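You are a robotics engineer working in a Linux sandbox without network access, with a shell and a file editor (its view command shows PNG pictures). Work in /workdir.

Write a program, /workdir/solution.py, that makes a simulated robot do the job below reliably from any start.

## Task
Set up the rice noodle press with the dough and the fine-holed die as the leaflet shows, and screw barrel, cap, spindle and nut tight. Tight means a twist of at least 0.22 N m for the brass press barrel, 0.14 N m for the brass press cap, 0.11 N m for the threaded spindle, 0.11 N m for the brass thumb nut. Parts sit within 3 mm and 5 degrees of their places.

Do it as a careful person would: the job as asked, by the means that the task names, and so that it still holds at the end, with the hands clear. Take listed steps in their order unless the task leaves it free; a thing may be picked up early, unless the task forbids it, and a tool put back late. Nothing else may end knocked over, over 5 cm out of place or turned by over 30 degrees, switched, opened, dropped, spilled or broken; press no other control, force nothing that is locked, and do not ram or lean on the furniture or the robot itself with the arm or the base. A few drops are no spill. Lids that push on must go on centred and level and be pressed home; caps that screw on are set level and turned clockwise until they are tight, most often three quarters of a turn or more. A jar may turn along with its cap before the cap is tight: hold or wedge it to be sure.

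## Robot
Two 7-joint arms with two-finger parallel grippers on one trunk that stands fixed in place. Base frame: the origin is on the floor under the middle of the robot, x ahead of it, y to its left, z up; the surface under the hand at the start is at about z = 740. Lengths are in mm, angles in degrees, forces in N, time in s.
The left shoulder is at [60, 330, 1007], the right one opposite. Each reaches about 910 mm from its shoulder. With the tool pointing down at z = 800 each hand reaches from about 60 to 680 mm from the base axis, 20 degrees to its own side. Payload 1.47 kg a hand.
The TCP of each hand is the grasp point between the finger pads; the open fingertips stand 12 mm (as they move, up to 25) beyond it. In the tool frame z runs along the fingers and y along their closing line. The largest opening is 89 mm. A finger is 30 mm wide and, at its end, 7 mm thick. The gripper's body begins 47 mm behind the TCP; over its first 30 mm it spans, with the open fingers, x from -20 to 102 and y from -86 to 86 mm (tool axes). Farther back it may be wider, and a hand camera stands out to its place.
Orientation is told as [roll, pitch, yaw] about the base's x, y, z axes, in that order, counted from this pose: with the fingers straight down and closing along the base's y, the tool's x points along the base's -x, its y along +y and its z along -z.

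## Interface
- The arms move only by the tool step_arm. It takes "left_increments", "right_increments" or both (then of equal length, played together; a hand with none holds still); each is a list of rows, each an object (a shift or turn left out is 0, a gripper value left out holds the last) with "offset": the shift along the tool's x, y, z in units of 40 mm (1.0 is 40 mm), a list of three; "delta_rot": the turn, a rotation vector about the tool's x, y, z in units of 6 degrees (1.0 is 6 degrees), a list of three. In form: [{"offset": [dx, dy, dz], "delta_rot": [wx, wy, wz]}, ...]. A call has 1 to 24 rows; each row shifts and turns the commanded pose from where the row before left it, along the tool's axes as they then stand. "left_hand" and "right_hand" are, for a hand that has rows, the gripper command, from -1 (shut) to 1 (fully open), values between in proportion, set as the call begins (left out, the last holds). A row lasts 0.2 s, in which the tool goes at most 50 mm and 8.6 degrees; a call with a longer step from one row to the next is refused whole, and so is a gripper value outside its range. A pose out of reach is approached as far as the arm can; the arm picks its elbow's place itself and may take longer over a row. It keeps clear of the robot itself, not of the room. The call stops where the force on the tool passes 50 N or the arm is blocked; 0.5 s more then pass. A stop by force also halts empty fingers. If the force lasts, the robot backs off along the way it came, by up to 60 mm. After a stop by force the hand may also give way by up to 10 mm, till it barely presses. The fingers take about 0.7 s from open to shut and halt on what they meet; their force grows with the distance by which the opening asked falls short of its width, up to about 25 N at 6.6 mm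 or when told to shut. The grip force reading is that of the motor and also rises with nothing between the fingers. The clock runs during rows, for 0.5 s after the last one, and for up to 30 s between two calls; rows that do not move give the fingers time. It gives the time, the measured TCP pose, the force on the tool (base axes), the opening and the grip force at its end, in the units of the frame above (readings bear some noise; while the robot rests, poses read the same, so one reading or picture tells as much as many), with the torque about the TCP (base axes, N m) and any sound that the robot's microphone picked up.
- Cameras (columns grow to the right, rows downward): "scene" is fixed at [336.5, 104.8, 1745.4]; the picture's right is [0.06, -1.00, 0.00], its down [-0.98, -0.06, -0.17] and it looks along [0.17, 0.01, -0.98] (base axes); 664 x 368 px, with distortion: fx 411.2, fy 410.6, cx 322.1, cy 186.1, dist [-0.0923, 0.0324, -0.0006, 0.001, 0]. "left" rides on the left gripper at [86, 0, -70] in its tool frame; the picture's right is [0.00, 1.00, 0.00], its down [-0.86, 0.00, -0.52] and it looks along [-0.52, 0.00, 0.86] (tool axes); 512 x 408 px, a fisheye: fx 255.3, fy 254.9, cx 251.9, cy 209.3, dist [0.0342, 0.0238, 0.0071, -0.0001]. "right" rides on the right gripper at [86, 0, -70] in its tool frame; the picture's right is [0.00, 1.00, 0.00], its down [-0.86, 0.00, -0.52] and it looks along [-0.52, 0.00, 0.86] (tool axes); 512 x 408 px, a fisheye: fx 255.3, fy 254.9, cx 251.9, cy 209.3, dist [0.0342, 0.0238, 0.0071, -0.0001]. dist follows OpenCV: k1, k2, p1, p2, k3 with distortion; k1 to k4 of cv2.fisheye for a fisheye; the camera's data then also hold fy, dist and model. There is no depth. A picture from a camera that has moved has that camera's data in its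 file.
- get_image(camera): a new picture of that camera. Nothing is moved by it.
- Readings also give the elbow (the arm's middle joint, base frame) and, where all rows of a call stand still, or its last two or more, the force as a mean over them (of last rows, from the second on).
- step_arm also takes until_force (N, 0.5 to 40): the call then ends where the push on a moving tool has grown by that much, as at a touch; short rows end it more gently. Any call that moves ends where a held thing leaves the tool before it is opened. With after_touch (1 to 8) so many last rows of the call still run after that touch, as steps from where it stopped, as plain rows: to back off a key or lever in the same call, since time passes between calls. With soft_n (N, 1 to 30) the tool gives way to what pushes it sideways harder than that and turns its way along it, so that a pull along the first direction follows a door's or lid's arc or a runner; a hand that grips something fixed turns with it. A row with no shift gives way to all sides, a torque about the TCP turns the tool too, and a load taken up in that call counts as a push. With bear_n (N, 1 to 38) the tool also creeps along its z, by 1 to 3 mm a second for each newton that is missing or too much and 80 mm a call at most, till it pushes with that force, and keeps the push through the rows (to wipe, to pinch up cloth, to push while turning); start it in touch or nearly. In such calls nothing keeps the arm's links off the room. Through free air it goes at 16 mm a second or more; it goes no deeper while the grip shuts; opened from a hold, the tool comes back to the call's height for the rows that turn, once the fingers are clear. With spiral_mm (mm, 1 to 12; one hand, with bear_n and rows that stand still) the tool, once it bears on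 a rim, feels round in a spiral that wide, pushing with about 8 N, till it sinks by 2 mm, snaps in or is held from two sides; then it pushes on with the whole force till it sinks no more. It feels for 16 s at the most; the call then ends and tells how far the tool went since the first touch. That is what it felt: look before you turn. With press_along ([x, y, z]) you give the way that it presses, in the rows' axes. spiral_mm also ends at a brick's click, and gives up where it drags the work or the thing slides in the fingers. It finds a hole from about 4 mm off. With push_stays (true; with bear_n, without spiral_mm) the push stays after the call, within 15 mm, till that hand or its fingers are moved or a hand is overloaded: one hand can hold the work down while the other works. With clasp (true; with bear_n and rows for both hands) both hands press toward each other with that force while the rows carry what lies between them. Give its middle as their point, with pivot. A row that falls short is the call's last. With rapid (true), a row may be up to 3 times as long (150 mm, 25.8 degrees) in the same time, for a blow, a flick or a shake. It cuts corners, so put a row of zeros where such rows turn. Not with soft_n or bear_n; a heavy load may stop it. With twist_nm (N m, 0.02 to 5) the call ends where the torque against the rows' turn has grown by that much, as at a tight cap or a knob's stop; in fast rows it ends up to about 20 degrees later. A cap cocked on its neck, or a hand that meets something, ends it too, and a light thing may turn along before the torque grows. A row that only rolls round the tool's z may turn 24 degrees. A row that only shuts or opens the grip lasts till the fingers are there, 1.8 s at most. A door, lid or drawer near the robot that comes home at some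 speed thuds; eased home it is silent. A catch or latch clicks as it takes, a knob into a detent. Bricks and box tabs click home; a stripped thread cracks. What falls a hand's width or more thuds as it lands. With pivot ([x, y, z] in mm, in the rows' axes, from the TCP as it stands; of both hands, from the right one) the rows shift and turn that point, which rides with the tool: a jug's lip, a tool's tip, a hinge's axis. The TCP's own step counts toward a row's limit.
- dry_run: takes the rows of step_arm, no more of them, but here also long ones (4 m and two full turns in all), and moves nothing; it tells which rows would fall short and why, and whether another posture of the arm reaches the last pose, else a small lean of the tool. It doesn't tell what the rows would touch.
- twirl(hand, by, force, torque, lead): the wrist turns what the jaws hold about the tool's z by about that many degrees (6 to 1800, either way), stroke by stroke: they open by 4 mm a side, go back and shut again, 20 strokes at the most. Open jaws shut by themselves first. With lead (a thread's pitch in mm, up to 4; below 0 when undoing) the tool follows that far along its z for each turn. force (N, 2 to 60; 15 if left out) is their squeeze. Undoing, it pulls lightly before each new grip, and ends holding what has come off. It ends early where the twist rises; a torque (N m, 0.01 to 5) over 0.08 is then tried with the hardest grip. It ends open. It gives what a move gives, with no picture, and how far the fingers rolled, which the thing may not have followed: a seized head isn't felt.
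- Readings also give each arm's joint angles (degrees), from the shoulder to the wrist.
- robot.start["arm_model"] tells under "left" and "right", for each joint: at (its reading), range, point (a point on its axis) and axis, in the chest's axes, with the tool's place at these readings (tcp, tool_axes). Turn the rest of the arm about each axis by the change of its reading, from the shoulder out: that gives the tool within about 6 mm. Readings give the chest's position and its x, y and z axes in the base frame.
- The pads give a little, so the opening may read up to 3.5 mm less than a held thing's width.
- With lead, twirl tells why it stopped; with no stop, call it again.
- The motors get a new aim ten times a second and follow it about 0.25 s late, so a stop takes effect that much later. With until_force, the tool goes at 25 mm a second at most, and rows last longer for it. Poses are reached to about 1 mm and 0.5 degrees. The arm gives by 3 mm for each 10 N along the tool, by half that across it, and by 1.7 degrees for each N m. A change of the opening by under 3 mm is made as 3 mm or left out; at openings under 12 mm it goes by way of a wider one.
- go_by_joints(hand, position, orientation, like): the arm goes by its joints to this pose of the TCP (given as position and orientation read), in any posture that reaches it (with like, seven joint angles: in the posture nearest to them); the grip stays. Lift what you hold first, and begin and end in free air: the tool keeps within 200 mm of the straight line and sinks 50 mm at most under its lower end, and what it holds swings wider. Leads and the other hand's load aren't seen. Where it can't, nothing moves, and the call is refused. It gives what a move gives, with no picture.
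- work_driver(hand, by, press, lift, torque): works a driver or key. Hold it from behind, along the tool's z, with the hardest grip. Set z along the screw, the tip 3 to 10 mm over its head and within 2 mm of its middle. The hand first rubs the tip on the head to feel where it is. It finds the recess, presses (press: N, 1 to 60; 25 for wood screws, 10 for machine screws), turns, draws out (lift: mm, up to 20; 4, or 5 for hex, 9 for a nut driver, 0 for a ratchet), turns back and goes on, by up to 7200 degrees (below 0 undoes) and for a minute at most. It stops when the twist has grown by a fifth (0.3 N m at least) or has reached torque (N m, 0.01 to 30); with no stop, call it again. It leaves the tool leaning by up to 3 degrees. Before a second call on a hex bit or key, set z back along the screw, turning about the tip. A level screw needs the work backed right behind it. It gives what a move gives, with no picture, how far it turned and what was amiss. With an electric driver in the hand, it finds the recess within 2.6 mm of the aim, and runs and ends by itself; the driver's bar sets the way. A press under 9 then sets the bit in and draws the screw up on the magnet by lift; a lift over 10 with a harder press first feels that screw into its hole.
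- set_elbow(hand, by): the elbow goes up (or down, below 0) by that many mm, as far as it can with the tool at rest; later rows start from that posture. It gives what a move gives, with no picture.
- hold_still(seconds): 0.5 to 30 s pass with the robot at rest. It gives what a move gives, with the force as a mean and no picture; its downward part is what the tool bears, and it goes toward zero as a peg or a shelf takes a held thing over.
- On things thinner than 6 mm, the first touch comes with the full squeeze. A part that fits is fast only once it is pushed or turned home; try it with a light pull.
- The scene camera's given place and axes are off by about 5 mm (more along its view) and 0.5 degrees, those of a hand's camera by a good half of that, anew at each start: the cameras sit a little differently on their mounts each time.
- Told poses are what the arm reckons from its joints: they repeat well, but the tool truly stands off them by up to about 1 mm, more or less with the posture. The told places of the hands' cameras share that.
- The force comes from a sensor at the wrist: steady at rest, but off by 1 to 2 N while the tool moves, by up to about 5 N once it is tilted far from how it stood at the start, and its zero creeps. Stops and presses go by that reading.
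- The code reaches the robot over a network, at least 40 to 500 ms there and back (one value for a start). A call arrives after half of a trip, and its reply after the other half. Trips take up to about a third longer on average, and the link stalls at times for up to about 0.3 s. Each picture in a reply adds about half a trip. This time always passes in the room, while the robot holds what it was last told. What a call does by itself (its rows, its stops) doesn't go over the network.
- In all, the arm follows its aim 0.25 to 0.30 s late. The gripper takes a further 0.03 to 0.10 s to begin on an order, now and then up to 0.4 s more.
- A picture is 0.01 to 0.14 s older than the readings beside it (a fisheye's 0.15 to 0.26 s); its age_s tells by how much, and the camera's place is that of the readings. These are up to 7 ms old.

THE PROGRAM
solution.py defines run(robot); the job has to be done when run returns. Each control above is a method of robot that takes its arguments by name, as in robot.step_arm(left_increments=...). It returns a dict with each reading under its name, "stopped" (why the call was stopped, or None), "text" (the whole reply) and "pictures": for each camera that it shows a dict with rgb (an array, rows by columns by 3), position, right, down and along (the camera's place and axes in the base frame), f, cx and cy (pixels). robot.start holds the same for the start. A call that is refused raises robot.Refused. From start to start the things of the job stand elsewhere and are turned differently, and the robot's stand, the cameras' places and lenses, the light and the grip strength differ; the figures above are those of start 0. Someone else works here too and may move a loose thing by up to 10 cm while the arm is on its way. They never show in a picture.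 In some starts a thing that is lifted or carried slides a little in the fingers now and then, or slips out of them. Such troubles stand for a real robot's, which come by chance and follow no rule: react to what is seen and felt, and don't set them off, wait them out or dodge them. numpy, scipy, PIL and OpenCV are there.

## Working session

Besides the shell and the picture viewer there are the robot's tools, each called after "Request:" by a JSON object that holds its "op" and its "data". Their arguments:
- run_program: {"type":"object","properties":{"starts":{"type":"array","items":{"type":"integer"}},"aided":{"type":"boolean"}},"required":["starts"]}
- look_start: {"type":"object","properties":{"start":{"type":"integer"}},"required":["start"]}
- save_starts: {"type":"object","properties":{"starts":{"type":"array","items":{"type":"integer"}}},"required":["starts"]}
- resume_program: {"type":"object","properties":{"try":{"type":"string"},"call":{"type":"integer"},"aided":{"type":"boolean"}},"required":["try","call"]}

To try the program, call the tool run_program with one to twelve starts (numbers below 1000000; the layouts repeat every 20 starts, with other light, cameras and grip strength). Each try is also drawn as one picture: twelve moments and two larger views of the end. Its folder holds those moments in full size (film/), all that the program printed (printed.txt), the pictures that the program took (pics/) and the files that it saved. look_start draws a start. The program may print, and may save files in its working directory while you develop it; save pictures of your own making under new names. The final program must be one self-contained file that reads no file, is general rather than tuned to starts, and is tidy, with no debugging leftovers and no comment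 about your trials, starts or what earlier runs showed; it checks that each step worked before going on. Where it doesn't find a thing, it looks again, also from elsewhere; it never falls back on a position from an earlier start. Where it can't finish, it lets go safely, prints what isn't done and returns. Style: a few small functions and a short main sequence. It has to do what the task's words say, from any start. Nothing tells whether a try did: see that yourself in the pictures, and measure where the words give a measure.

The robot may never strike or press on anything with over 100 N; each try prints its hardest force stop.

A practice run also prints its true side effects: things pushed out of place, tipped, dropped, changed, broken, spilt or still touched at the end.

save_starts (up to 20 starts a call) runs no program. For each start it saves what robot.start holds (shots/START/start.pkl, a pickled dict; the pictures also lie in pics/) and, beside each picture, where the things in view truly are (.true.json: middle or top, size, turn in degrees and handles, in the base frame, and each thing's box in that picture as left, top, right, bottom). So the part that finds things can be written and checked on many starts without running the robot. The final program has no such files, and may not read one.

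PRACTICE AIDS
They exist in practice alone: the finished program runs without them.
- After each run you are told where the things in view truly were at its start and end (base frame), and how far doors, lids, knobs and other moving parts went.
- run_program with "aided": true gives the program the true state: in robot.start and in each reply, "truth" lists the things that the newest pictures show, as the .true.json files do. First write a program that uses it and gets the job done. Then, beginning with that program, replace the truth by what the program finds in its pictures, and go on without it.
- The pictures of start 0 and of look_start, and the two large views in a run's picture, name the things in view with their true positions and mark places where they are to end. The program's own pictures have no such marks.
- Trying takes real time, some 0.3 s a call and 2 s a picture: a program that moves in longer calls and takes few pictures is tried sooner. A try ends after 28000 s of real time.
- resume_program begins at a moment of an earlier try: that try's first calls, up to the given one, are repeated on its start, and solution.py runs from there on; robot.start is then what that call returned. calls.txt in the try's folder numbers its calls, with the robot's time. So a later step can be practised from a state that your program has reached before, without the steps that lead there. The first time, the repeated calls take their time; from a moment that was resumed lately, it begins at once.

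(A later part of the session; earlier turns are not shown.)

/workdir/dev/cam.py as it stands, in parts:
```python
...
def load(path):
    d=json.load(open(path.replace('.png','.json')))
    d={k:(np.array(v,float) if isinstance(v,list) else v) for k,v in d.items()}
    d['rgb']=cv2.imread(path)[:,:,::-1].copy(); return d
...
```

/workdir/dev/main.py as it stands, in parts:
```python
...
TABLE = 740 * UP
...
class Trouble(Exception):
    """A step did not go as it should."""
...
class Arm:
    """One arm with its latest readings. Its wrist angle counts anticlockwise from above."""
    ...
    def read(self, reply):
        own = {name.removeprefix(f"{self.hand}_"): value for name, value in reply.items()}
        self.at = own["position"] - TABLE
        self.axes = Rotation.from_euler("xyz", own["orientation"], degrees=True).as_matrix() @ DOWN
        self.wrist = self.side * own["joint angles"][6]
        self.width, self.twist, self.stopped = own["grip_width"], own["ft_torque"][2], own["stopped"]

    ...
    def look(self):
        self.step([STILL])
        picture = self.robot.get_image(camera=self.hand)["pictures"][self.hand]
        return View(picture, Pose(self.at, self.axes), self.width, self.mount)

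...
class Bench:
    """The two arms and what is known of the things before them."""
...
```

```bash
cd /workdir; df -h . | tail -1; du -sh runs; ls runs/011_start1/pics | head -12; ls runs/011_start1/pics | wc -l
cat > dev/wrap.py <<'E'


# ---- development logging
import pickle, sys, time, traceback
np.set_printoptions(precision=1, suppress=True, linewidth=250)
_run = run
def _stack():
    f, names, part = sys._getframe(2), [], ''
    while f and f.f_code.co_name != 'run':
        n = f.f_code.co_name
        if n not in ('persist', '<genexpr>', 'step', 'call', '_look', 'cross', 'install'): names.append(n)
        if n in ('install', 'make_handy'): part = f.f_locals['name']
        f = f.f_back
    return part + ':' + '>'.join(names[::-1])
class _Spy:
    def __init__(s, robot):
        s.r, s.start, s.Refused = robot, robot.start, robot.Refused
        s.log = open('log.txt', 'w'); s.truth = {}; s.D = []; s.n = 0; s.note(robot.start); s.t = 0
    def note(s, rep):
        t = rep.get('truth')
        if t:
            for x in (t.get('things', t) if isinstance(t, dict) else t): s.truth[x['name']] = x
    def __getattr__(s, name):
        def call(**kw):
            rep = getattr(s.r, name)(**kw); s.n += 1; s.note(rep)
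            if name != 'get_image':
                h = kw.get('hand') or ('left' if 'left_increments' in kw else 'right'); s.t = rep['time']
                extra = [l for l in rep['text'].split('\n') if not l.startswith(('left_', 'right_', 'chest', 'time', 'left joints', 'right joints', 'taken'))]
                print(s.n, s.t, _stack(), h[0], rep[h + '_position'], rep[h + '_orientation'], 'F', rep[h + '_contact_force'], 'T', rep[h + '_ft_torque'], 'w', rep[h + '_grip_width'], rep[h + '_gripper_force'],
                      'j', [round(j) for j in rep[h + '_joint angles']][::2], *['!! ' + e[:170] for e in extra], file=s.log, flush=True)
            return rep
        return call
def run(robot):
    spy = _Spy(robot); look = Arm.look; benches = []
    init = Bench.__init__
    def _init(self, r): benches.append(self); init(self, r)
    Bench.__init__ = _init
    def _look(self):
        v = look(self); tag = _stack(); k = {'die': 'fine'}.get(tag.split(':')[0], tag.split(':')[0]); b = benches[0]
        spy.D.append(dict(tag=tag, n=spy.n, hand=self.hand, pic={**v.picture, 'rgb': cv2.imencode('.png', v.picture['rgb'])[1]}, tcp=self.at + TABLE, R=self.axes, w=self.width, mount=self.mount, truth=dict(spy.truth),
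                          press=b.press, fitted=list(b.fitted), loose={k: tuple(p) for k, p in b.loose.items()}))
        out = []
        for n, t in spy.truth.items():
            if k and k in n: out += ['TRUE', t['centre'], 'bottom', t['foot_top_z'][0] - 740, 'tilt', t['tilt'], 'yaw', t['yaw'], 'rel', (np.array(t['centre']) - TABLE - self.at) @ self.axes]
            if 'press stand' in n:
                a = np.radians(t['yaw'] + 90); out += ['ring', np.array(t['centre'][:2]) - 4.5 * np.array([np.cos(a), np.sin(a)]), t['yaw'], 'known', b.press]
        print(spy.n, 'LOOK', len(spy.D) - 1, tag, *out, file=spy.log, flush=True)
        return v
    Arm.look = _look
    def _trouble(self, text):
        Exception.__init__(self, text); print('TROUBLE', spy.n, spy.t, _stack(), text[:90]); print('TROUBLE', _stack(), text, file=spy.log, flush=True)
    Trouble.__init__ = _trouble
    try:
        _run(spy)
    finally:
        pickle.dump(spy.D, open('data.pkl', 'wb')); pickle.dump(benches[0].clutter, open('clutter.pkl', 'wb')); print('calls', spy.n, 'time', spy.t, 'cpu', round(time.process_time()))
E
cat > dev/data.py <<'E'
import pickle,glob,numpy as np,cv2
S11=[1,2,3,5,7,8,12,13,15,17]
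def run(s,n=11):
    D=pickle.load(open(f'/workdir/runs/{int(n):03d}_start{s}/data.pkl','rb'))
    for d in D:
        if d['pic']['rgb'].ndim<3: d['pic']['rgb']=cv2.imdecode(d['pic']['rgb'],1)
    return D
def starts(n): return sorted(int(p.split('start')[-1].split('/')[0]) for p in glob.glob(f'/workdir/runs/{int(n):03d}_start*/data.pkl'))
def T(d,k): return [v for n,v in d['truth'].items() if k in n][0]
def ring(d):
    t=T(d,'press stand'); a=np.radians(t['yaw']+90)
    return np.array(t['centre'][:2])-4.5*np.array([np.cos(a),np.sin(a)])
def sheet(ims,cols,out='/workdir/tmp/a.png',labels=None,sc=1,rot=True):
    o=[]
    for i,im in enumerate(ims):
        im=np.ascontiguousarray(im[::-1,::-1] if rot else im)
        if im.dtype!=np.uint8: im=np.clip(im*255.,0,255).astype(np.uint8)
        if im.ndim==2: im=np.dstack([im]*3)
        im=cv2.resize(im,None,fx=sc,fy=sc,interpolation=cv2.INTER_CUBIC if sc>=1 else cv2.INTER_AREA)
        if labels: cv2.putText(im,str(labels[i]),(3,14),0,.5,(0,255,255),1)
        o.append(im)
    H=max(i.shape[0] for i in o);W=max(i.shape[1] for i in o)
    o=[cv2.copyMakeBorder(i,0,H-i.shape[0],0,W-i.shape[1],0) for i in o]
    while len(o)%cols: o.append(o[0]*0)
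    cv2.imwrite(out,np.vstack([np.hstack(o[j:j+cols]) for j in range(0,len(o),cols)])[:,:,::-1])
E
cat dev/main.py dev/wrap.py > solution.py; python -m pyflakes solution.py 2>/dev/null; python -c "import ast;ast.parse(open('solution.py').read())"
```

```text
/dev/vda        252G  2.2G   80G   3% /
703M	runs
000_left.json
000_left.png
000_right.json
000_right.png
000_scene.json
000_scene.png
002_left.json
002_left.png
003_right.json
003_right.png
005_left.json
005_left.png
142
```

Request:
{"op": "run_program", "data": {"starts": [4,10,16], "aided": true}}

```text
start 4: the program ran to its end; ended at 380 s after 216 calls; force stops 2, the hardest at 50 N; side effects: none; picture: runs/012_start4/film.png
truly, at the start (base frame, mm): three-legged press stand middle [511.0, 39.0, 787.0], turned -90.0 degrees; fine-holed die middle [332.0, 63.0, 763.0], turned 98.0 degrees; rice dough roll middle [444.0, 175.0, 771.0], turned 91.0 degrees; steel piston middle [623.0, -154.0, 755.0], turned 93.0 degrees; press crank middle [414.0, -164.0, 765.0], turned -4.0 degrees; brass press barrel middle [632.0, 245.0, 785.0], turned -108.0 degrees; brass press cap middle [537.0, -98.0, 757.0], turned 52.0 degrees; threaded spindle middle [354.0, -97.0, 796.0], turned 98.0 degrees; brass thumb nut middle [582.0, 159.0, 747.0], turned -95.0 degrees; tiffin fork middle [406.0, 318.0, 811.0], turned -90.0 degrees; tiffin spoon middle [342.0, 318.0, 811.0], turned -90.0 degrees; wooden cutlery block middle [374.0, 320.0, 758.0], turned -90.0 degrees; star die middle [321.0, 144.0, 763.0], turned 98.0 degrees; small steel saucer middle [444.0, 175.0, 745.0], turned 91.0 degrees; tiffin carrier lid middle [524.0, 310.0, 754.0], turned 90.0 degrees; sauce cup middle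 [434.0, 422.0, 755.0], turned 90.0 degrees
truly, at the end (base frame, mm): three-legged press stand middle [560.0, 183.0, 787.0], turned 107.0 degrees; fine-holed die middle [564.0, 185.0, 821.0], turned -66.0 degrees; rice dough roll middle [443.0, 175.0, 771.0], turned 91.0 degrees; steel piston middle [623.0, -154.0, 755.0], turned 93.0 degrees; press crank middle [414.0, -164.0, 765.0], turned -4.0 degrees; brass press barrel middle [564.0, 184.0, 874.0], turned -63.0 degrees; brass press cap middle [537.0, -98.0, 757.0], turned 52.0 degrees; threaded spindle middle [354.0, -97.0, 796.0], turned 98.0 degrees; brass thumb nut middle [582.0, 159.0, 747.0], turned -95.0 degrees; tiffin fork middle [406.0, 318.0, 811.0], turned -90.0 degrees; tiffin spoon middle [342.0, 318.0, 811.0], turned -90.0 degrees; folded blue t-shirt middle [389.0, -387.0, 771.0], turned -89.0 degrees; sauce cup middle [434.0, 422.0, 755.0], turned 90.0 degrees; stew cup middle [434.0, 508.0, 755.0], turned 90.0 degrees; folded blue t-shirt middle [399.0, -382.0, 750.0], turned -91.0 degrees; teal cup lid middle [349.0, 422.0, 746.0], turned 90.0 degrees
TROUBLE 111 191.5 barrel:set_in the barrel does not go in
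TROUBLE 114 200.3 barrel:put_down>carry>travel stopped in row 4 (left hand): the held thing left the tool; the commanded pose is now the 
TROUBLE 117 204.8 barrel:pick>hover>travel stopped in row 3 (left hand): the force on the tool passed its limit at 50 N (the readings
TROUBLE 120 210.5 barrel:pick>hover>travel stopped in row 3 (left hand): the force on the tool passed its limit at 50 N (the readings
TROUBLE 172 294.6 barrel:pick>hover>find_part the barrel is nowhere to be seen
TROUBLE 214 374.8 barrel:pick>hover>find_part the barrel is nowhere to be seen
Not fitted: barrel, dough, piston, cap, spindle, crank, nut (the barrel is nowhere to be seen).
calls 216 time 380.0 cpu 16

start 10: the program ran to its end; ended at 1166 s after 679 calls; force stops 0; side effects: none; picture: runs/012_start10/film.png
truly, at the start (base frame, mm): three-legged press stand middle [638.0, -25.0, 787.0], turned -90.0 degrees; fine-holed die middle [425.0, 44.0, 763.0], turned 89.0 degrees; rice dough roll middle [612.0, 130.0, 771.0], turned 99.0 degrees; steel piston middle [700.0, -180.0, 755.0], turned 29.0 degrees; press crank middle [506.0, -244.0, 765.0], turned 58.0 degrees; brass press barrel middle [716.0, 151.0, 785.0], turned 60.0 degrees; brass press cap middle [607.0, -152.0, 757.0], turned -67.0 degrees; threaded spindle middle [421.0, -117.0, 796.0], turned 89.0 degrees; brass thumb nut middle [751.0, -52.0, 747.0], turned -99.0 degrees; tiffin spoon middle [442.0, 268.0, 811.0], turned -90.0 degrees; tiffin fork middle [506.0, 268.0, 811.0], turned -90.0 degrees; star die middle [426.0, 126.0, 763.0], turned 89.0 degrees; folded blue t-shirt middle [489.0, -436.0, 771.0], turned -89.0 degrees; wide-holed die middle [423.0, -38.0, 763.0], turned 89.0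 degrees; folded blue t-shirt middle [499.0, -432.0, 750.0], turned -91.0 degrees; wooden cutlery block middle [474.0, 270.0, 758.0], turned -90.0 degrees
truly, at the end (base frame, mm): three-legged press stand middle [631.0, -17.0, 787.0], turned -93.0 degrees; press crank middle [626.0, 17.0, 1009.0], turned 91.0 degrees; brass press barrel middle [626.0, -17.0, 868.0], turned -17.0 degrees; brass press cap middle [626.0, -17.0, 918.0], turned -160.0 degrees; threaded spindle middle [626.0, -17.0, 957.0], turned 94.0 degrees; brass thumb nut middle [626.0, -17.0, 1002.0], turned -97.0 degrees; tiffin spoon middle [442.0, 268.0, 811.0], turned -90.0 degrees; folded blue t-shirt middle [489.0, -436.0, 771.0], turned -89.0 degrees; tiffin fork middle [506.0, 268.0, 811.0], turned -90.0 degrees; teal cup lid middle [449.0, 458.0, 746.0], turned 90.0 degrees; teal cup lid middle [449.0, 372.0, 746.0], turned 90.0 degrees; folded blue t-shirt middle [499.0, -432.0, 750.0], turned -91.0 degrees; stew cup middle [534.0, 458.0, 755.0], turned 90.0 degrees; carrier handle middle [494.0, 575.0, 764.0], turned -90.0 degrees; sauce cup middle [534.0, 372.0, 755.0], turned 90.0 degrees; wooden cutlery block middle [474.0, 270.0, 758.0], turned -90.0 degrees
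TROUBLE 136 217.7 barrel:set_in the barrel does not go in
TROUBLE 478 784.4 crank:slip_on_square the crank does not go over the square
TROUBLE 526 884.8 crank:set_in the crank does not go in
calls 679 time 1165.9 cpu 19

start 16: the program ran to its end; ended at 699 s after 493 calls; force stops 0; side effects: none; picture: runs/012_start16/film.png
truly, at the start (base frame, mm): three-legged press stand middle [500.0, 21.0, 787.0], turned -94.0 degrees; fine-holed die middle [342.0, 70.0, 763.0], turned 92.0 degrees; rice dough roll middle [502.0, 186.0, 771.0], turned 85.0 degrees; steel piston middle [642.0, -55.0, 755.0], turned -134.0 degrees; press crank middle [414.0, -126.0, 765.0], turned 77.0 degrees; brass press barrel middle [625.0, 194.0, 785.0], turned 26.0 degrees; brass press cap middle [485.0, -105.0, 757.0], turned 90.0 degrees; threaded spindle middle [347.0, -91.0, 796.0], turned 92.0 degrees; brass thumb nut middle [627.0, 36.0, 747.0], turned -15.0 degrees; tiffin fork middle [406.0, 318.0, 811.0], turned -90.0 degrees; tiffin spoon middle [342.0, 318.0, 811.0], turned -90.0 degrees; star die middle [340.0, 152.0, 763.0], turned 92.0 degrees; small steel saucer middle [502.0, 186.0, 745.0], turned 85.0 degrees; wooden cutlery block middle [374.0, 320.0, 758.0], turned -90.0 degrees; tiffin carrier lid middle [524.0, 310.0, 754.0], turned 90.0 degrees; wooden die board middle [343.0, 34.0, 758.0], turned -88.0 degrees
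truly, at the end (base frame, mm): three-legged press stand middle [502.0, 19.0, 787.0], turned -95.0 degrees; steel piston middle [497.0, 19.0, 893.0], turned -139.0 degrees; press crank middle [415.0, -128.0, 765.0], turned 78.0 degrees; brass press barrel middle [497.0, 19.0, 868.0], turned -93.0 degrees; brass press cap middle [497.0, 19.0, 918.0], turned -28.0 degrees; threaded spindle middle [497.0, 19.0, 957.0], turned 148.0 degrees; brass thumb nut middle [570.0, -112.0, 747.0], turned 0.0 degrees; tiffin fork middle [406.0, 318.0, 811.0], turned -90.0 degrees; tiffin spoon middle [342.0, 318.0, 811.0], turned -90.0 degrees; folded blue t-shirt middle [389.0, -387.0, 771.0], turned -89.0 degrees; sauce cup middle [434.0, 422.0, 755.0], turned 90.0 degrees; stew cup middle [434.0, 508.0, 755.0], turned 90.0 degrees; folded blue t-shirt middle [399.0, -383.0, 750.0], turned -91.0 degrees; teal cup lid middle [349.0, 422.0, 746.0], turned 90.0 degrees; teal cup lid middle [349.0, 508.0, 746.0], turned 90.0 degrees; wooden cutlery block middle [374.0, 320.0, 758.0], turned -90.0 degrees
TROUBLE 347 483.0 crank:line_up the press is not under the hand
TROUBLE 377 525.2 crank:line_up the press is not under the hand
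TROUBLE 409 571.4 crank:line_up the press is not under the hand
TROUBLE 442 625.5 crank:line_up the press is not under the hand
TROUBLE 474 670.5 crank:line_up the press is not under the hand
Not fitted: crank, nut (the press is not under the hand).
calls 493 time 699.3 cpu 23
```

```bash
cd /workdir; sed -n 30,125p runs/012_start4/log.txt | cut -c1-290
```

```text
30 42.7 :survey>look_round>look l [430.0, 150.6, 990.4] [0.0, 0.1, 7.6] F [0.0, -0.2, -0.2] T [0.03, 0.0, 0.01] w 88.8 0.1 j [36, -10, -2, -145]
31 LOOK 9 :survey>look_round ring [506.5  39. ] -90.0 known [506.6  39.1   0. ]
32 45.7 :survey>calibrate>travel>park>move l [399.5, 449.8, 1090.3] [-0.2, -0.1, 77.5] F [0.0, -0.4, -0.1] T [0.06, -0.01, 0.01] w 88.8 0.0 j [14, -26, -11, -111]
33 50.8 :survey>calibrate>travel>move r [505.9, 39.9, 930.0] [0.2, -0.3, 115.7] F [-0.1, -0.2, 0.1] T [0.03, -0.02, -0.01] w 88.8 0.0 j [35, 6, -2, 105]
34 51.8 :survey>calibrate>look r [506.1, 39.8, 930.4] [0.2, -0.3, 115.7] F [0.1, 0.0, -0.1] T [0.01, 0.02, 0.0] w 88.8 0.0 j [35, 6, -2, 105]
35 LOOK 10 :survey>calibrate ring [506.5  39. ] -90.0 known [506.6  39.1   0. ]
36 53.6 :survey>calibrate>move r [506.8, 38.7, 865.2] [0.0, 0.2, 100.7] F [0.4, 0.0, -0.1] T [0.01, 0.06, 0.0] w 88.8 0.1 j [39, 0, 0, 119]
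37 54.5 :survey>calibrate>look r [506.6, 38.7, 865.0] [0.0, 0.2, 100.8] F [0.2, 0.0, -0.1] T [0.0, 0.03, 0.0] w 88.8 0.2 j [39, 0, 0, 119]
38 LOOK 11 :survey>calibrate ring [506.5  39. ] -90.0 known [506.6  39.1   0. ]
39 58.8 :survey>calibrate>move r [506.7, 38.5, 865.4] [0.2, 0.5, -140.3] F [-0.2, -0.1, 0.1] T [0.01, -0.03, 0.01] w 88.8 0.0 j [23, 20, -11, 7]
40 59.8 :survey>calibrate>look r [506.5, 38.8, 865.4] [0.2, 0.5, -140.4] F [0.0, -0.1, -0.1] T [0.02, -0.01, 0.01] w 88.8 0.1 j [23, 20, -11, 7]
41 LOOK 12 :survey>calibrate ring [506.5  39. ] -90.0 known [506.6  39.1   0. ]
42 61.3 :survey>calibrate>move r [506.3, 39.2, 928.7] [-0.2, -0.4, -132.8] F [-0.5, 0.5, -0.4] T [-0.05, -0.04, 0.01] w 88.8 0.1 j [22, 22, -10, -1]
43 62.3 :survey>calibrate>look r [507.0, 39.5, 929.9] [-0.3, -0.3, -132.8] F [0.0, 0.1, -0.1] T [-0.01, 0.01, 0.0] w 88.8 0.1 j [22, 22, -10, -2]
44 LOOK 13 :survey>calibrate ring [506.5  39. ] -90.0 known [506.6  39.1   0. ]
45 66.3 :survey>calibrate>move r [507.4, 39.1, 929.2] [0.1, -0.3, -14.2] F [-0.1, 0.2, 0.3] T [-0.03, 0.0, 0.01] w 88.8 0.1 j [7, 40, -20, -114]
46 67.3 :survey>calibrate>look r [507.2, 39.3, 929.4] [0.1, -0.3, -14.4] F [-0.2, -0.1, 0.0] T [0.02, -0.02, 0.01] w 88.8 0.0 j [7, 40, -20, -114]
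47 LOOK 14 :survey>calibrate ring [506.5  39. ] -90.0 known [506.6  39.1   0. ]
48 68.8 :survey>calibrate>move r [506.3, 39.6, 865.3] [-0.1, 0.3, -8.0] F [0.4, 0.2, -0.1] T [-0.02, 0.06, 0.02] w 88.8 0.0 j [7, 39, -24, -117]
49 69.8 :survey>calibrate>look r [506.0, 39.4, 865.3] [0.0, 0.2, -8.1] F [-0.1, 0.0, 0.0] T [-0.01, -0.02, 0.01] w 88.8 0.0 j [7, 39, -24, -117]
50 LOOK 15 :survey>calibrate ring [506.5  39. ] -90.0 known [506.6  39.1   0. ]
51 73.6 :survey>look_round>travel>move r [506.1, 38.9, 924.6] [0.0, 0.3, -8.1] F [0.1, -0.3, 0.1] T [0.04, 0.01, 0.02] w 88.8 0.1 j [6, 42, -20, -120]
52 75.6 :survey>look_round>travel>move r [600.2, -148.8, 991.7] [0.0, -0.1, 3.4] F [-0.3, 0.3, 0.1] T [-0.03, -0.04, 0.01] w 88.8 0.1 j [-14, 41, -16, -155]
53 76.6 :survey>look_round>look r [600.4, -149.3, 991.3] [-0.1, -0.1, 3.3] F [-0.2, -0.1, 0.0] T [0.02, -0.02, 0.01] w 88.8 0.0 j [-14, 41, -16, -155]
54 LOOK 16 :survey>look_round ring [506.5  39. ] -90.0 known [507.2  38.7   0. ]
55 78.9 :survey>look_round>travel>move r [430.3, -150.5, 989.1] [0.1, -0.1, 6.4] F [0.1, 0.1, 0.2] T [0.0, 0.01, 0.01] w 88.8 0.0 j [-22, 43, 13, -171]
56 79.9 :survey>look_round>look r [430.3, -150.6, 990.2] [0.1, 0.0, 6.4] F [0.0, 0.0, 0.0] T [0.0, 0.0, 0.0] w 88.8 0.1 j [-22, 43, 12, -171]
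57 LOOK 17 :survey>look_round ring [506.5  39. ] -90.0 known [507.2  38.7   0. ]
58 87.9 die:pick>hover>travel>park>move r [400.4, -450.2, 1090.9] [0.1, -0.1, -89.9] F [0.0, -0.7, 0.1] T [0.1, 0.0, 0.0] w 88.8 0.0 j [-52, 25, 11, -120]
59 92.3 die:pick>hover>travel>move l [332.9, 61.5, 925.6] [-0.2, 0.0, -135.0] F [-0.2, 0.3, -0.1] T [-0.04, -0.03, 0.0] w 68.8 0.0 j [-1, 43, 15, 77]
60 94.1 die:pick>hover>travel>move l [333.6, 62.4, 801.9] [0.0, 0.0, -135.0] F [0.0, -0.1, -0.1] T [0.01, 0.0, 0.0] w 68.8 0.0 j [-6, 50, -3, 92]
61 95.1 die:pick>hover>look l [333.5, 62.4, 802.1] [0.1, 0.0, -135.0] F [-0.1, 0.0, 0.1] T [0.01, -0.02, 0.01] w 68.8 0.0 j [-6, 50, -3, 92]
62 LOOK 18 die:pick>hover ring [506.5  39. ] -90.0 known [507.2  38.7   0. ] TRUE [332.0, 63.0, 763.0] bottom 22.0 tilt 0 yaw 98.0 rel [-0.6 -1.6 39.1]
63 96.6 die:pick>settle>move l [332.8, 62.9, 802.0] [0.1, 0.0, -135.0] F [-0.1, -0.1, -0.1] T [0.01, -0.01, 0.01] w 68.8 0.0 j [-6, 50, -3, 92]
64 98.2 die:pick>move l [332.4, 62.1, 783.4] [0.1, 0.0, -135.0] F [0.1, 0.0, 0.0] T [0.0, 0.03, 0.0] w 68.8 0.1 j [-4, 48, -11, 97]
65 99.2 die:pick>look l [332.1, 62.3, 783.4] [0.1, 0.1, -135.0] F [-0.1, -0.1, 0.0] T [0.02, -0.01, 0.0] w 68.8 0.0 j [-4, 48, -10, 97]
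66 LOOK 19 die:pick ring [506.5  39. ] -90.0 known [507.2  38.7   0. ] TRUE [332.0, 63.0, 763.0] bottom 22.0 tilt 0 yaw 98.0 rel [ 0.4 -0.6 20.4]
67 100.5 die:pick>settle>move l [333.3, 63.6, 783.5] [0.1, 0.0, -135.0] F [-0.1, -0.2, -0.2] T [0.03, -0.02, 0.01] w 68.8 0.1 j [-5, 48, -10, 97]
68 101.7 die:pick>settle l [333.4, 63.7, 783.4] [-0.4, -0.1, -135.0] F [0.0, -0.1, 0.0] T [0.02, -0.01, 0.0] w 68.8 0.0 j [-5, 48, -10, 97]
69 102.9 die:pick>settle l [332.7, 63.0, 783.6] [0.1, 0.1, -135.0] F [-0.3, 0.1, 0.0] T [-0.01, -0.04, 0.0] w 68.8 0.0 j [-5, 48, -10, 97]
70 104.7 die:pick>grip l [332.9, 62.9, 783.7] [0.1, 0.1, -135.0] F [-0.8, 0.8, 3.0] T [0.01, 0.04, 0.0] w 50.7 21.2 j [-4, 48, -10, 97]
71 106.3 die:line_up>carry>travel>move l [333.1, 64.0, 926.1] [0.1, 0.1, -135.0] F [0.2, 0.1, -0.6] T [0.0, 0.0, 0.0] w 50.7 21.3 j [-4, 45, 17, 76]
72 108.2 die:line_up>carry>travel>move l [508.1, 38.0, 925.7] [-0.1, -0.4, -124.0] F [-0.1, 0.0, -0.6] T [0.0, -0.01, 0.01] w 50.7 20.5 j [-6, 44, -15, 99]
73 109.6 die:line_up>carry>travel>move l [506.8, 37.8, 873.3] [0.0, 0.1, -123.5] F [0.2, 0.0, -0.1] T [-0.01, 0.02, 0.01] w 50.7 21.1 j [-4, 41, -19, 103]
74 110.6 die:line_up>look_past>look l [506.7, 38.1, 872.8] [-0.1, 0.1, -123.5] F [-0.2, 0.0, -0.5] T [0.0, -0.03, 0.01] w 50.7 20.8 j [-4, 41, -19, 103]
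75 LOOK 20 die:line_up>look_past ring [506.5  39. ] -90.0 known [507.2  38.7   0. ] TRUE [506.0, 38.0, 852.0] bottom 111.0 tilt 0 yaw 104.0 rel [-0.5 -0.5 20.8]
76 112.0 die:line_up>settle>move l [506.2, 38.3, 859.1] [0.0, 0.2, -129.1] F [-0.1, 0.0, -0.4] T [0.0, -0.01, 0.01] w 50.7 20.7 j [-6, 43, -22, 99]
77 113.6 die:set_in>lower>move l [506.3, 38.4, 857.1] [0.0, 0.2, -129.1] F [0.0, 0.2, 0.3] T [-0.01, 0.03, 0.01] w 50.7 21.1 j [-6, 43, -22, 99] !! stopped in row 3 (left hand): the force on the tool changed by as much as was asked; the commanded pose now lies on the row's line, as far alo
78 114.8 die:grip l [506.3, 38.4, 857.1] [0.0, 0.2, -129.1] F [0.0, -0.3, 0.2] T [0.04, 0.0, 0.01] w 57.7 0.0 j [-6, 43, -22, 99]
79 116.0 die:check_seated>travel>move l [506.1, 39.3, 924.6] [0.1, 0.2, -129.1] F [-0.1, 0.0, 0.0] T [0.02, -0.01, 0.0] w 57.7 0.1 j [-8, 46, -16, 95]
80 117.0 die:check_seated>travel>move l [506.8, 38.2, 924.6] [0.1, -0.3, -129.1] F [-0.1, 0.0, 0.0] T [0.0, -0.02, 0.01] w 57.7 0.0 j [-8, 46, -16, 95]
81 118.4 die:check_seated>grip l [506.7, 38.4, 925.0] [0.1, -0.3, -129.1] F [0.0, -0.1, 0.2] T [0.02, 0.0, 0.01] w 88.4 0.0 j [-8, 46, -15, 95]
82 119.4 die:check_seated>look l [506.6, 38.4, 925.0] [0.1, -0.3, -129.1] F [-0.1, -0.1, 0.1] T [0.01, -0.01, 0.01] w 88.4 0.0 j [-8, 46, -15, 95]
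83 LOOK 21 die:check_seated ring [506.5  39. ] -90.0 known [506.3  38.7   0. ] TRUE [507.0, 39.0, 821.0] bottom 80.0 tilt 0 yaw 97.0 rel [  1.3  -0.2 104. ]
84 125.4 barrel:pick>hover>travel>move l [621.4, 230.6, 925.3] [-0.1, -0.1, 31.6] F [0.0, -0.2, -0.1] T [0.03, 0.01, 0.0] w 69.6 0.1 j [-43, 73, -44, -111]
85 126.7 barrel:pick>hover>travel>move l [631.1, 246.3, 925.7] [0.0, -0.2, 15.4] F [0.0, -0.1, 0.1] T [0.01, -0.01, 0.01] w 69.6 0.1 j [-44, 75, -48, -128]
86 128.1 barrel:pick>hover>travel>move l [631.2, 245.9, 867.8] [0.2, 0.1, 14.6] F [-0.1, -0.1, -0.1] T [0.01, -0.03, 0.01] w 69.6 0.0 j [-43, 71, -51, -127]
87 129.1 barrel:pick>hover>look l [631.0, 246.2, 867.5] [0.2, 0.1, 14.6] F [-0.4, 0.1, -0.2] T [-0.02, -0.06, 0.01] w 69.6 0.1 j [-43, 71, -51, -127]
88 LOOK 22 barrel:pick>hover ring [506.5  39. ] -90.0 known [506.3  38.7   0. ] TRUE [632.0, 245.0, 785.0] bottom 0.0 tilt 0 yaw -108.0 rel [-0.8 -1.7 82.5]
89 130.6 barrel:pick>settle>move l [631.7, 245.6, 867.5] [0.2, 0.1, 15.1] F [-0.2, -0.1, -0.1] T [0.01, -0.04, 0.01] w 69.6 0.0 j [-43, 71, -51, -126]
90 133.8 barrel:pick>move l [631.1, 245.1, 812.2] [-0.2, -0.2, 15.1] F [-0.1, -0.1, 0.0] T [0.01, -0.02, 0.01] w 69.6 0.1 j [-42, 67, -56, -124]
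91 134.8 barrel:pick>look l [631.2, 245.3, 812.6] [-0.2, -0.2, 15.1] F [-0.1, -0.1, 0.0] T [0.01, -0.01, 0.01] w 69.6 0.0 j [-42, 67, -56, -124]
92 LOOK 23 barrel:pick ring [506.5  39. ] -90.0 known [506.3  38.7   0. ] TRUE [632.0, 245.0, 785.0] bottom 0.0 tilt 0 yaw -108.0 rel [-0.6 -0.4 27.6]
93 136.2 barrel:pick>settle>move l [631.8, 246.3, 812.4] [-0.2, -0.2, 15.1] F [-0.2, 0.0, 0.0] T [0.0, -0.04, 0.01] w 69.6 0.0 j [-42, 67, -56, -124]
94 137.4 barrel:pick>settle l [631.8, 246.0, 811.2] [0.2, 0.1, 15.1] F [-0.1, -0.2, 0.0] T [0.02, -0.02, 0.02] w 69.6 0.0 j [-42, 67, -56, -124]
95 138.6 barrel:pick>settle l [631.8, 246.3, 812.5] [0.2, 0.1, 15.1] F [-0.1, -0.1, 0.0] T [0.02, -0.01, 0.01] w 69.6 0.1 j [-42, 67, -56, -124]
96 139.8 barrel:pick>settle l [632.2, 245.2, 812.2] [-0.2, -0.2, 14.6] F [-0.2, -0.2, -0.2] T [0.03, -0.03, 0.01] w 69.6 0.0 j [-42, 67, -56, -124]
97 141.0 barrel:pick>settle l [631.3, 245.5, 812.2] [0.2, 0.1, 15.1] F [0.1, 0.1, -0.2] T [-0.02, 0.01, 0.01] w 69.6 0.1 j [-42, 67, -56, -124]
98 143.0 barrel:pick>grip l [631.5, 245.6, 812.3] [0.2, 0.3, 15.1] F [0.4, -0.2, -0.1] T [0.02, 0.05, 0.0] w 52.2 20.7 j [-42, 67, -56, -124]
99 144.8 barrel:line_up>carry>travel>move l [630.5, 247.1, 977.9] [-0.1, 0.2, 15.1] F [0.0, -0.2, -2.8] T [0.04, 0.0, 0.01] w 51.4 20.6 j [-43, 77, -44, -130]
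100 150.4 barrel:line_up>carry>travel>move l [528.3, 73.7, 977.1] [-0.2, 0.0, -142.7] F [0.0, 0.0, -3.0] T [0.01, 0.0, 0.01] w 51.1 20.0 j [-14, 49, -14, 76]
101 152.2 barrel:line_up>carry>travel>move l [507.3, 38.6, 977.5] [-0.2, 0.1, -100.4] F [-0.1, 0.0, -2.9] T [-0.01, -0.01, 0.0] w 51.1 20.2 j [-7, 45, -12, 121]
102 153.6 barrel:line_up>carry>travel>move l [506.5, 39.2, 923.7] [0.3, -0.1, -100.5] F [0.5, 0.0, -3.3] T [-0.01, 0.06, 0.02] w 51.1 20.8 j [-6, 43, -14, 123]
103 154.5 barrel:line_up>look_past>look l [506.2, 39.4, 923.5] [0.3, -0.1, -100.5] F [0.1, -0.1, -3.3] T [0.01, 0.0, 0.01] w 51.1 20.1 j [-6, 43, -14, 123]
104 LOOK 24 barrel:line_up>look_past ring [506.5  39. ] -90.0 known [506.3  38.7   0. ] TRUE [506.0, 38.0, 888.0] bottom 103.0 tilt 1 yaw 143.0 rel [-1.4 -0.1 35.5]
105 156.5 barrel:line_up>settle>move l [506.7, 39.7, 909.5] [-0.2, 0.2, -78.4] F [-1.3, 0.8, -3.5] T [0.05, 0.04, 0.04] w 51.1 20.0 j [-2, 39, -14, 144]
106 157.8 barrel:set_in>lower>move l [506.7, 39.8, 909.5] [-0.2, 0.1, -78.5] F [0.0, -0.3, -2.8] T [0.08, 0.04, 0.02] w 51.1 20.2 j [-2, 39, -14, 144] !! stopped in row 3 (left hand): the force on the tool changed by as much as was asked; the commanded pose now lies on the row's line, as f
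107 159.1 barrel:set_in>lower>move l [506.6, 39.8, 909.5] [-0.2, 0.1, -78.5] F [0.4, -0.4, -2.5] T [0.04, 0.02, 0.01] w 51.1 20.5 j [-2, 39, -14, 144] !! stopped in row 3 (left hand): the force on the tool changed by as much as was asked; the commanded pose now lies on the row's line, as f
108 171.5 barrel:set_in l [506.4, 40.0, 909.4] [0.1, -0.5, -79.8] F [2.6, -0.8, -2.6] T [-0.05, 0.04, -0.01] w 51.1 19.5 j [-1, 38, -13, 142] !! the left tool went since the first touch: [-0.3, 0.2, -0.1] !! stopped in row 3 (left hand): it sank and bears again, or is held from two sides; 
109 172.8 barrel:set_in>lower>move l [506.5, 40.0, 909.3] [0.0, -0.5, -79.8] F [1.2, -0.4, -2.4] T [-0.05, 0.06, 0.0] w 51.1 20.3 j [-1, 38, -13, 142] !! stopped in row 3 (left hand): the force on the tool changed by as much as was asked; the commanded pose now lies on the row's line, as f
110 190.2 barrel:set_in l [508.6, 41.4, 909.3] [0.5, -0.1, -78.1] F [3.7, 0.5, -0.4] T [0.02, 0.02, -0.03] w 51.1 19.6 j [0, 36, -13, 144] !! the left tool went since the first touch: [2.2, 1.7, -0.2]
111 191.5 barrel:set_in>lower>move l [508.6, 41.4, 909.3] [0.6, -0.1, -78.1] F [2.0, 1.0, -2.1] T [0.02, -0.12, 0.0] w 51.1 19.9 j [1, 36, -13, 144] !! stopped in row 3 (left hand): the force on the tool changed by as much as was asked; the commanded pose now lies on the row's line, as far
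TROUBLE barrel:set_in the barrel does not go in
112 192.9 barrel:put_down>carry>travel>move l [506.4, 40.2, 976.3] [0.2, 0.0, -78.1] F [-1.0, -0.3, -11.1] T [0.04, 0.09, -0.01] w 51.1 16.4 j [1, 36, -9, 141]
113 198.8 barrel:put_down>carry>travel>move l [600.9, 194.5, 976.7] [-0.4, 0.1, 81.8] F [0.2, -0.3, -14.5] T [0.0, -0.05, 0.0] w 51.1 20.3 j [-33, 58, -23, -69]
114 200.3 barrel:put_down>carry>travel>move l [616.8, 218.0, 979.6] [-0.6, -0.2, 49.1] F [0.0, -0.2, 0.4] T [0.01, -0.01, 0.02] w 0.0 17.6 j [-37, 63, -29, -101] !! stopped in row 4 (left hand): the held thing left the tool; the commanded pose is now the measured one
TROUBLE barrel:put_down>carry>travel stopped in row 4 (left hand): the held thing left the tool; the commanded pose is now the measured one
115 202.1 barrel:pick>hover>travel>move l [634.3, 240.8, 934.6] [-1.3, -0.6, 14.8] F [1.7, -4.4, 12.5] T [-0.51, -0.04, 0.12] w 72.9 6.0 j [-40, 66, -37, -134]
116 203.2 barrel:pick>hover>travel l [635.3, 242.5, 933.3] [-1.1, -0.4, 14.9] F [4.3, -3.4, 10.5] T [-0.39, -0.08, 0.18] w 73.3 5.2 j [-40, 65, -37, -134]
117 204.8 barrel:pick>hover>travel>move l [641.0, 246.8, 895.8] [-1.0, -0.8, 15.4] F [5.0, 1.9, 11.2] T [-0.18, 0.22, 0.06] w 79.5 0.1 j [-39, 62, -39, -133] !! stops so far: 1, the hardest at 50 N !! stopped in row 3 (left hand): the force on the tool passed its limit at 50 N (the reading
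TROUBLE barrel:pick>hover>travel stopped in row 3 (left hand): the force on the tool passed its limit at 50 N (the readings are from after the stop); the commanded pose is now the measured one
118 206.1 barrel:pick>hover>travel>move l [637.4, 247.2, 917.0] [-0.4, -0.6, 15.3] F [1.5, 0.4, 2.6] T [-0.06, -0.01, 0.04] w 79.5 1.0 j [-39, 63, -38, -134] !! stops so far: 1, the hardest at 50 N
119 207.8 barrel:pick>hover>travel>move l [630.9, 243.6, 925.4] [-0.1, 0.2, -0.3] F [0.1, -1.3, 4.8] T [-0.09, -0.01, 0.02] w 72.9 1.8 j [-40, 66, -39, -148] !! stops so far: 1, the hardest at 50 N
120 210.5 barrel:pick>hover>travel>move l [640.6, 238.2, 895.9] [-2.1, -1.2, 0.2] F [2.4, 1.5, 7.2] T [-0.19, 0.06, 0.1] w 79.2 0.1 j [-40, 64, -40, -147] !! stops so far: 2, the hardest at 50 N !! stopped in row 3 (left hand): the force on the tool passed its limit at 50 N (the readings a
TROUBLE barrel:pick>hover>travel stopped in row 3 (left hand): the force on the tool passed its limit at 50 N (the readings are from after the stop); the commanded pose is now the measured one
121 212.1 barrel:pick>hover>travel>move l [639.3, 237.4, 922.3] [-1.9, -1.0, -0.3] F [0.0, -0.1, 0.6] T [0.01, 0.01, 0.01] w 76.2 0.4 j [-40, 65, -38, -148] !! stops so far: 2, the hardest at 50 N
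```

```bash
cd /workdir; cat > dev/lg.sh <<'E'
#!/bin/bash
# lg.sh run start pattern
grep -E "$3" /workdir/runs/$(printf %03d $1)_start$2/log.txt | sed -E 's/stopped in row ([0-9]+) \((left|right) hand\): /r\1 /; s/the force on the tool changed.*/touch/; s/; the commanded.*//; s/, /,/g; s/ j \[.*,(-?[0-9]+)\]/ j7 \1/; s/ +/ /g' | cut -c1-${4:-200}
E
chmod +x dev/lg.sh; dev/lg.sh 12 10 "LOOK.*(pick |look_past|check_seated)" | sed -E 's/ring.*TRUE//'; dev/lg.sh 12 10 "barrel:(set_in|screw|put_down)" | grep -v settle
```

```text
65 LOOK 19 nut:make_handy>pick  [751.0,-52.0,747.0] bottom 0.0 tilt 0 yaw -99.0 rel [-0. -0.4 23.7]
91 LOOK 21 die:pick  [425.0,44.0,763.0] bottom 22.0 tilt 0 yaw 89.0 rel [ 0.2 -0.2 20.1]
99 LOOK 22 die:line_up>look_past  [634.0,-24.0,853.0] bottom 111.0 tilt 1 yaw 95.0 rel [ 1.1 -0.6 19.5]
109 LOOK 23 die:check_seated  [633.0,-25.0,821.0] bottom 80.0 tilt 0 yaw 100.0 rel [ -0.3 -0.6 104.2]
117 LOOK 25 barrel:pick  [716.0,151.0,785.0] bottom 0.0 tilt 0 yaw 60.0 rel [ 2. 0. 27.8]
124 LOOK 26 barrel:line_up>look_past  [634.0,-25.0,886.0] bottom 101.0 tilt 0 yaw 56.0 rel [ 1.6 0.7 38.1]
163 LOOK 30 barrel:pick  [716.0,150.0,785.0] bottom 0.0 tilt 0 yaw 60.0 rel [-0.6 0.7 27.2]
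171 LOOK 31 barrel:line_up>look_past  [625.0,-17.0,897.0] bottom 112.0 tilt 0 yaw -14.0 rel [ 1.2 0.4 27.3]
214 LOOK 32 barrel:check_seated  [626.0,-17.0,868.0] bottom 83.0 tilt 0 yaw -16.0 rel [-0.4 -0.7 89.4]
223 LOOK 34 dough:pick  [612.0,130.0,771.0] bottom 4.0 tilt 0 yaw 99.0 rel [ 0.4 -0.4 35.5]
230 LOOK 35 dough:line_up>look_past  [626.0,-17.0,957.0] bottom 190.0 tilt 1 yaw 88.0 rel [ 0.2 -1. 35.9]
243 LOOK 36 dough:check_seated  [626.0,-17.0,850.0] bottom 83.0 tilt 0 yaw 92.0 rel [ -1.1 -1.5 108.3]
252 LOOK 38 piston:pick  [700.0,-180.0,755.0] bottom 0.0 tilt 0 yaw 29.0 rel [-0.8 -0.7 26.9]
259 LOOK 39 piston:line_up>look_past  [625.0,-17.0,946.0] bottom 191.0 tilt 0 yaw 45.0 rel [-0.1 0.2 27.1]
267 LOOK 40 piston:check_seated  [627.0,-16.0,893.0] bottom 138.0 tilt 0 yaw 51.0 rel [ 0.8 0.3 65.1]
277 LOOK 42 cap:pick  [607.0,-152.0,757.0] bottom 0.0 tilt 0 yaw -67.0 rel [0.1 1. 6.7]
290 LOOK 43 cap:line_up>look_past  [626.0,-15.0,948.0] bottom 191.0 tilt 0 yaw 178.0 rel [0.3 0.7 6.7]
326 LOOK 44 cap:check_seated  [626.0,-17.0,918.0] bottom 161.0 tilt 0 yaw -159.0 rel [ 0.4 -0.8 62.8]
334 LOOK 46 spindle:pick  [421.0,-117.0,796.0] bottom 8.0 tilt 0 yaw 89.0 rel [-0.8 0. 31.4]
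341 LOOK 47 spindle:line_up>look_past  [627.0,-17.0,1002.0] bottom 213.0 tilt 0 yaw -171.0 rel [-0.7 0.2 30.6]
381 LOOK 48 spindle:check_seated  [626.0,-17.0,957.0] bottom 168.0 tilt 0 yaw 100.0 rel [ 0.1 -0.2 93.5]
390 LOOK 50 crank:pick  [506.0,-244.0,765.0] bottom 0.0 tilt 0 yaw 58.0 rel [-33.8 0.2 1. ]
398 LOOK 51 crank:line_up>look_past  [663.0,-20.0,1043.0] bottom 271.0 tilt 8 yaw -5.0 rel [-37.5 0.5 7.3]
507 LOOK 55 crank:pick  [506.0,-244.0,765.0] bottom 0.0 tilt 0 yaw 58.0 rel [-34.2 0.4 1.3]
515 LOOK 56 crank:line_up>look_past  [661.0,-10.0,1043.0] bottom 272.0 tilt 7 yaw 10.0 rel [-36.5 0.1 6.6]
552 LOOK 60 crank:pick  [506.0,-244.0,765.0] bottom 0.0 tilt 0 yaw 58.0 rel [-34.1 0.5 1.4]
559 LOOK 61 crank:line_up>look_past  [609.0,13.0,1048.0] bottom 283.0 tilt 0 yaw 119.0 rel [-34.1 0.4 1.5]
577 LOOK 62 crank:check_seated  [616.0,20.0,1005.0] bottom 230.0 tilt 12 yaw 106.0 rel [-41.1 -15.6 80. ]
606 LOOK 69 nut:pick  [527.0,0.0,747.0] bottom 0.0 tilt 0 yaw -70.0 rel [ 0.7 -0.4 23.9]
613 LOOK 70 nut:line_up>look_past  [627.0,-17.0,1031.0] bottom 283.0 tilt 0 yaw -48.0 rel [ 0.5 -0.3 23.6]
677 LOOK 71 nut:check_seated  [626.0,-17.0,1002.0] bottom 255.0 tilt 0 yaw -97.0 rel [13.7 -5.5 82.6]
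131 192.2 barrel:set_in>lower>move l [633.8,-26.2,911.4] [-0.2,-0.3,-76.8] F [0.9,-0.6,-1.0] T [0.05,-0.06,0.01] w 51.2 27.8 j7 145 !! r3 touch
132 193.5 barrel:set_in>lower>move l [633.9,-26.3,911.4] [-0.3,-0.1,-76.8] F [-0.2,-0.8,-1.6] T [-0.01,-0.05,0.02] w 51.2 27.4 j7 145 !! r3 touch
133 197.2 barrel:set_in l [633.4,-26.2,911.5] [-0.1,-0.4,-76.7] F [2.1,-2.9,-1.8] T [-0.09,0.15,0.02] w 51.2 27.7 j7 145 !! the left tool went since the first touch: [-0.5,0.0,0.1] !! r3 it sank and b
134 198.7 barrel:set_in>lower>move l [633.7,-26.2,911.4] [-0.2,-0.6,-76.7] F [-0.6,-1.1,-1.5] T [0.0,-0.05,0.01] w 51.2 28.2 j7 145 !! r3 touch
135 216.3 barrel:set_in l [629.5,-28.7,911.5] [-0.1,0.0,-78.1] F [-2.5,-2.3,0.0] T [0.02,-0.03,-0.02] w 51.2 27.8 j7 143 !! the left tool went since the first touch: [-4.1,-2.4,0.0]
136 217.7 barrel:set_in>lower>move l [629.4,-28.7,911.5] [-0.1,-0.1,-78.0] F [-0.1,-2.7,-1.6] T [0.05,-0.06,0.02] w 51.2 27.5 j7 143 !! r3 touch
TROUBLE barrel:set_in the barrel does not go in
137 219.2 barrel:put_down>carry>travel>move l [631.0,-26.9,976.9] [0.3,0.3,-77.5] F [-0.2,-0.1,-3.3] T [0.02,-0.03,0.0] w 51.2 27.7 j7 142
138 221.2 barrel:put_down>carry>travel>move l [716.8,148.3,976.4] [0.0,-0.1,-75.3] F [-0.3,-0.7,-3.2] T [0.07,-0.03,0.01] w 51.2 28.0 j7 126
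139 223.2 barrel:put_down>carry>travel>move l [716.5,150.4,851.8] [0.0,0.0,-74.6] F [0.0,0.1,-3.3] T [-0.01,0.01,0.0] w 51.2 27.5 j7 130
146 233.2 barrel:put_down>lower>move l [716.1,148.6,822.7] [-0.1,0.0,-75.2] F [-0.1,-0.2,-1.9] T [0.03,-0.01,0.01] w 51.2 28.1 j7 130 !! r11 touch
147 234.4 barrel:put_down>grip l [716.2,148.6,822.8] [-0.1,0.0,-75.2] F [0.0,-0.1,0.0] T [0.03,0.0,0.01] w 70.0 0.0 j7 130
178 286.1 barrel:set_in>lower>move l [625.8,-17.6,901.2] [0.1,-0.1,-78.5] F [0.0,-0.3,-1.6] T [-0.03,-0.02,-0.01] w 52.0 27.4 j7 145 !! r5 touch
179 289.9 barrel:screw>roll l [626.1,-17.4,899.4] [0.0,-0.3,-13.2] F [0.3,1.3,0.3] T [0.18,-0.05,-0.01] w 52.0 28.0 j7 -140
180 291.1 barrel:screw>grip l [626.0,-17.8,898.4] [0.0,-0.3,-13.2] F [-0.1,-0.1,0.2] T [0.01,-0.01,0.0] w 59.6 0.1 j7 -140
181 294.5 barrel:screw>roll l [625.3,-18.5,898.2] [0.1,-0.2,-83.4] F [0.4,-0.3,0.3] T [0.01,0.07,0.01] w 59.6 0.1 j7 136
184 298.5 barrel:screw>grip l [625.9,-18.0,899.9] [-0.1,0.4,-83.6] F [-0.2,-0.2,0.1] T [0.07,-0.04,-0.03] w 52.0 27.7 j7 136
185 302.2 barrel:screw>roll l [626.3,-17.5,898.4] [-0.2,-0.1,-9.3] F [-1.8,1.1,2.5] T [-0.15,-0.04,-0.01] w 52.0 27.8 j7 -138
186 303.4 barrel:screw>grip l [625.9,-17.6,896.3] [0.3,-0.2,-9.4] F [-0.1,0.0,0.1] T [0.0,-0.02,0.0] w 59.6 0.1 j7 -138
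187 306.7 barrel:screw>roll l [625.8,-17.8,895.8] [0.0,0.1,-81.4] F [-0.7,0.4,-0.6] T [-0.03,-0.06,0.0] w 59.6 0.0 j7 134
194 315.4 barrel:screw>grip l [626.1,-18.0,898.2] [-0.1,-0.2,-81.3] F [1.7,-1.0,0.4] T [0.01,0.21,0.0] w 52.0 27.9 j7 135
195 319.1 barrel:screw>roll l [626.1,-17.6,896.7] [-0.2,-0.4,-6.3] F [0.0,-0.8,3.3] T [0.35,0.03,0.04] w 52.0 27.8 j7 -136
196 320.7 barrel:screw>grip l [626.1,-17.6,896.5] [-0.2,-0.3,-6.4] F [-0.1,-0.3,0.1] T [0.06,0.0,0.01] w 59.6 0.0 j7 -136
197 323.9 barrel:screw>roll l [626.5,-17.7,895.3] [0.1,-0.5,-79.7] F [-0.1,0.0,0.0] T [-0.01,-0.02,0.01] w 59.6 0.0 j7 134
201 329.1 barrel:screw>grip l [626.2,-18.3,896.9] [-0.1,0.3,-80.0] F [1.0,-0.8,-0.2] T [-0.04,0.17,0.02] w 52.0 27.3 j7 134
202 331.4 barrel:screw>roll l [625.5,-17.1,896.1] [0.0,-0.3,135.7] F [-4.4,2.9,3.7] T [0.09,-0.06,0.0] w 52.0 27.5 j7 -3
203 333.1 barrel:screw>grip l [625.5,-17.1,896.0] [0.0,-0.3,135.5] F [-0.1,-0.1,-0.2] T [0.03,-0.02,0.0] w 59.6 0.1 j7 -3
204 335.3 barrel:screw>roll l [626.3,-18.0,894.2] [-0.2,-0.1,-71.3] F [-0.2,-0.2,-0.6] T [0.03,-0.02,0.02] w 59.6 0.1 j7 140
206 338.1 barrel:screw>grip l [626.1,-18.4,895.9] [0.1,0.2,-71.3] F [-0.4,0.1,1.0] T [0.02,0.3,-0.04] w 51.6 27.6 j7 140
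207 341.8 barrel:screw>roll l [625.9,-17.8,895.7] [0.1,0.3,-149.5] F [1.3,-0.7,-0.1] T [-0.16,-0.15,-0.25] w 51.2 27.2 j7 67 !! r15 the torque grew by the amount asked
208 342.8 barrel:screw>twist_up>roll l [625.9,-17.8,895.7] [0.1,0.4,-151.2] F [0.2,1.4,0.4] T [0.26,0.11,0.42] w 51.2 27.4 j7 66
```

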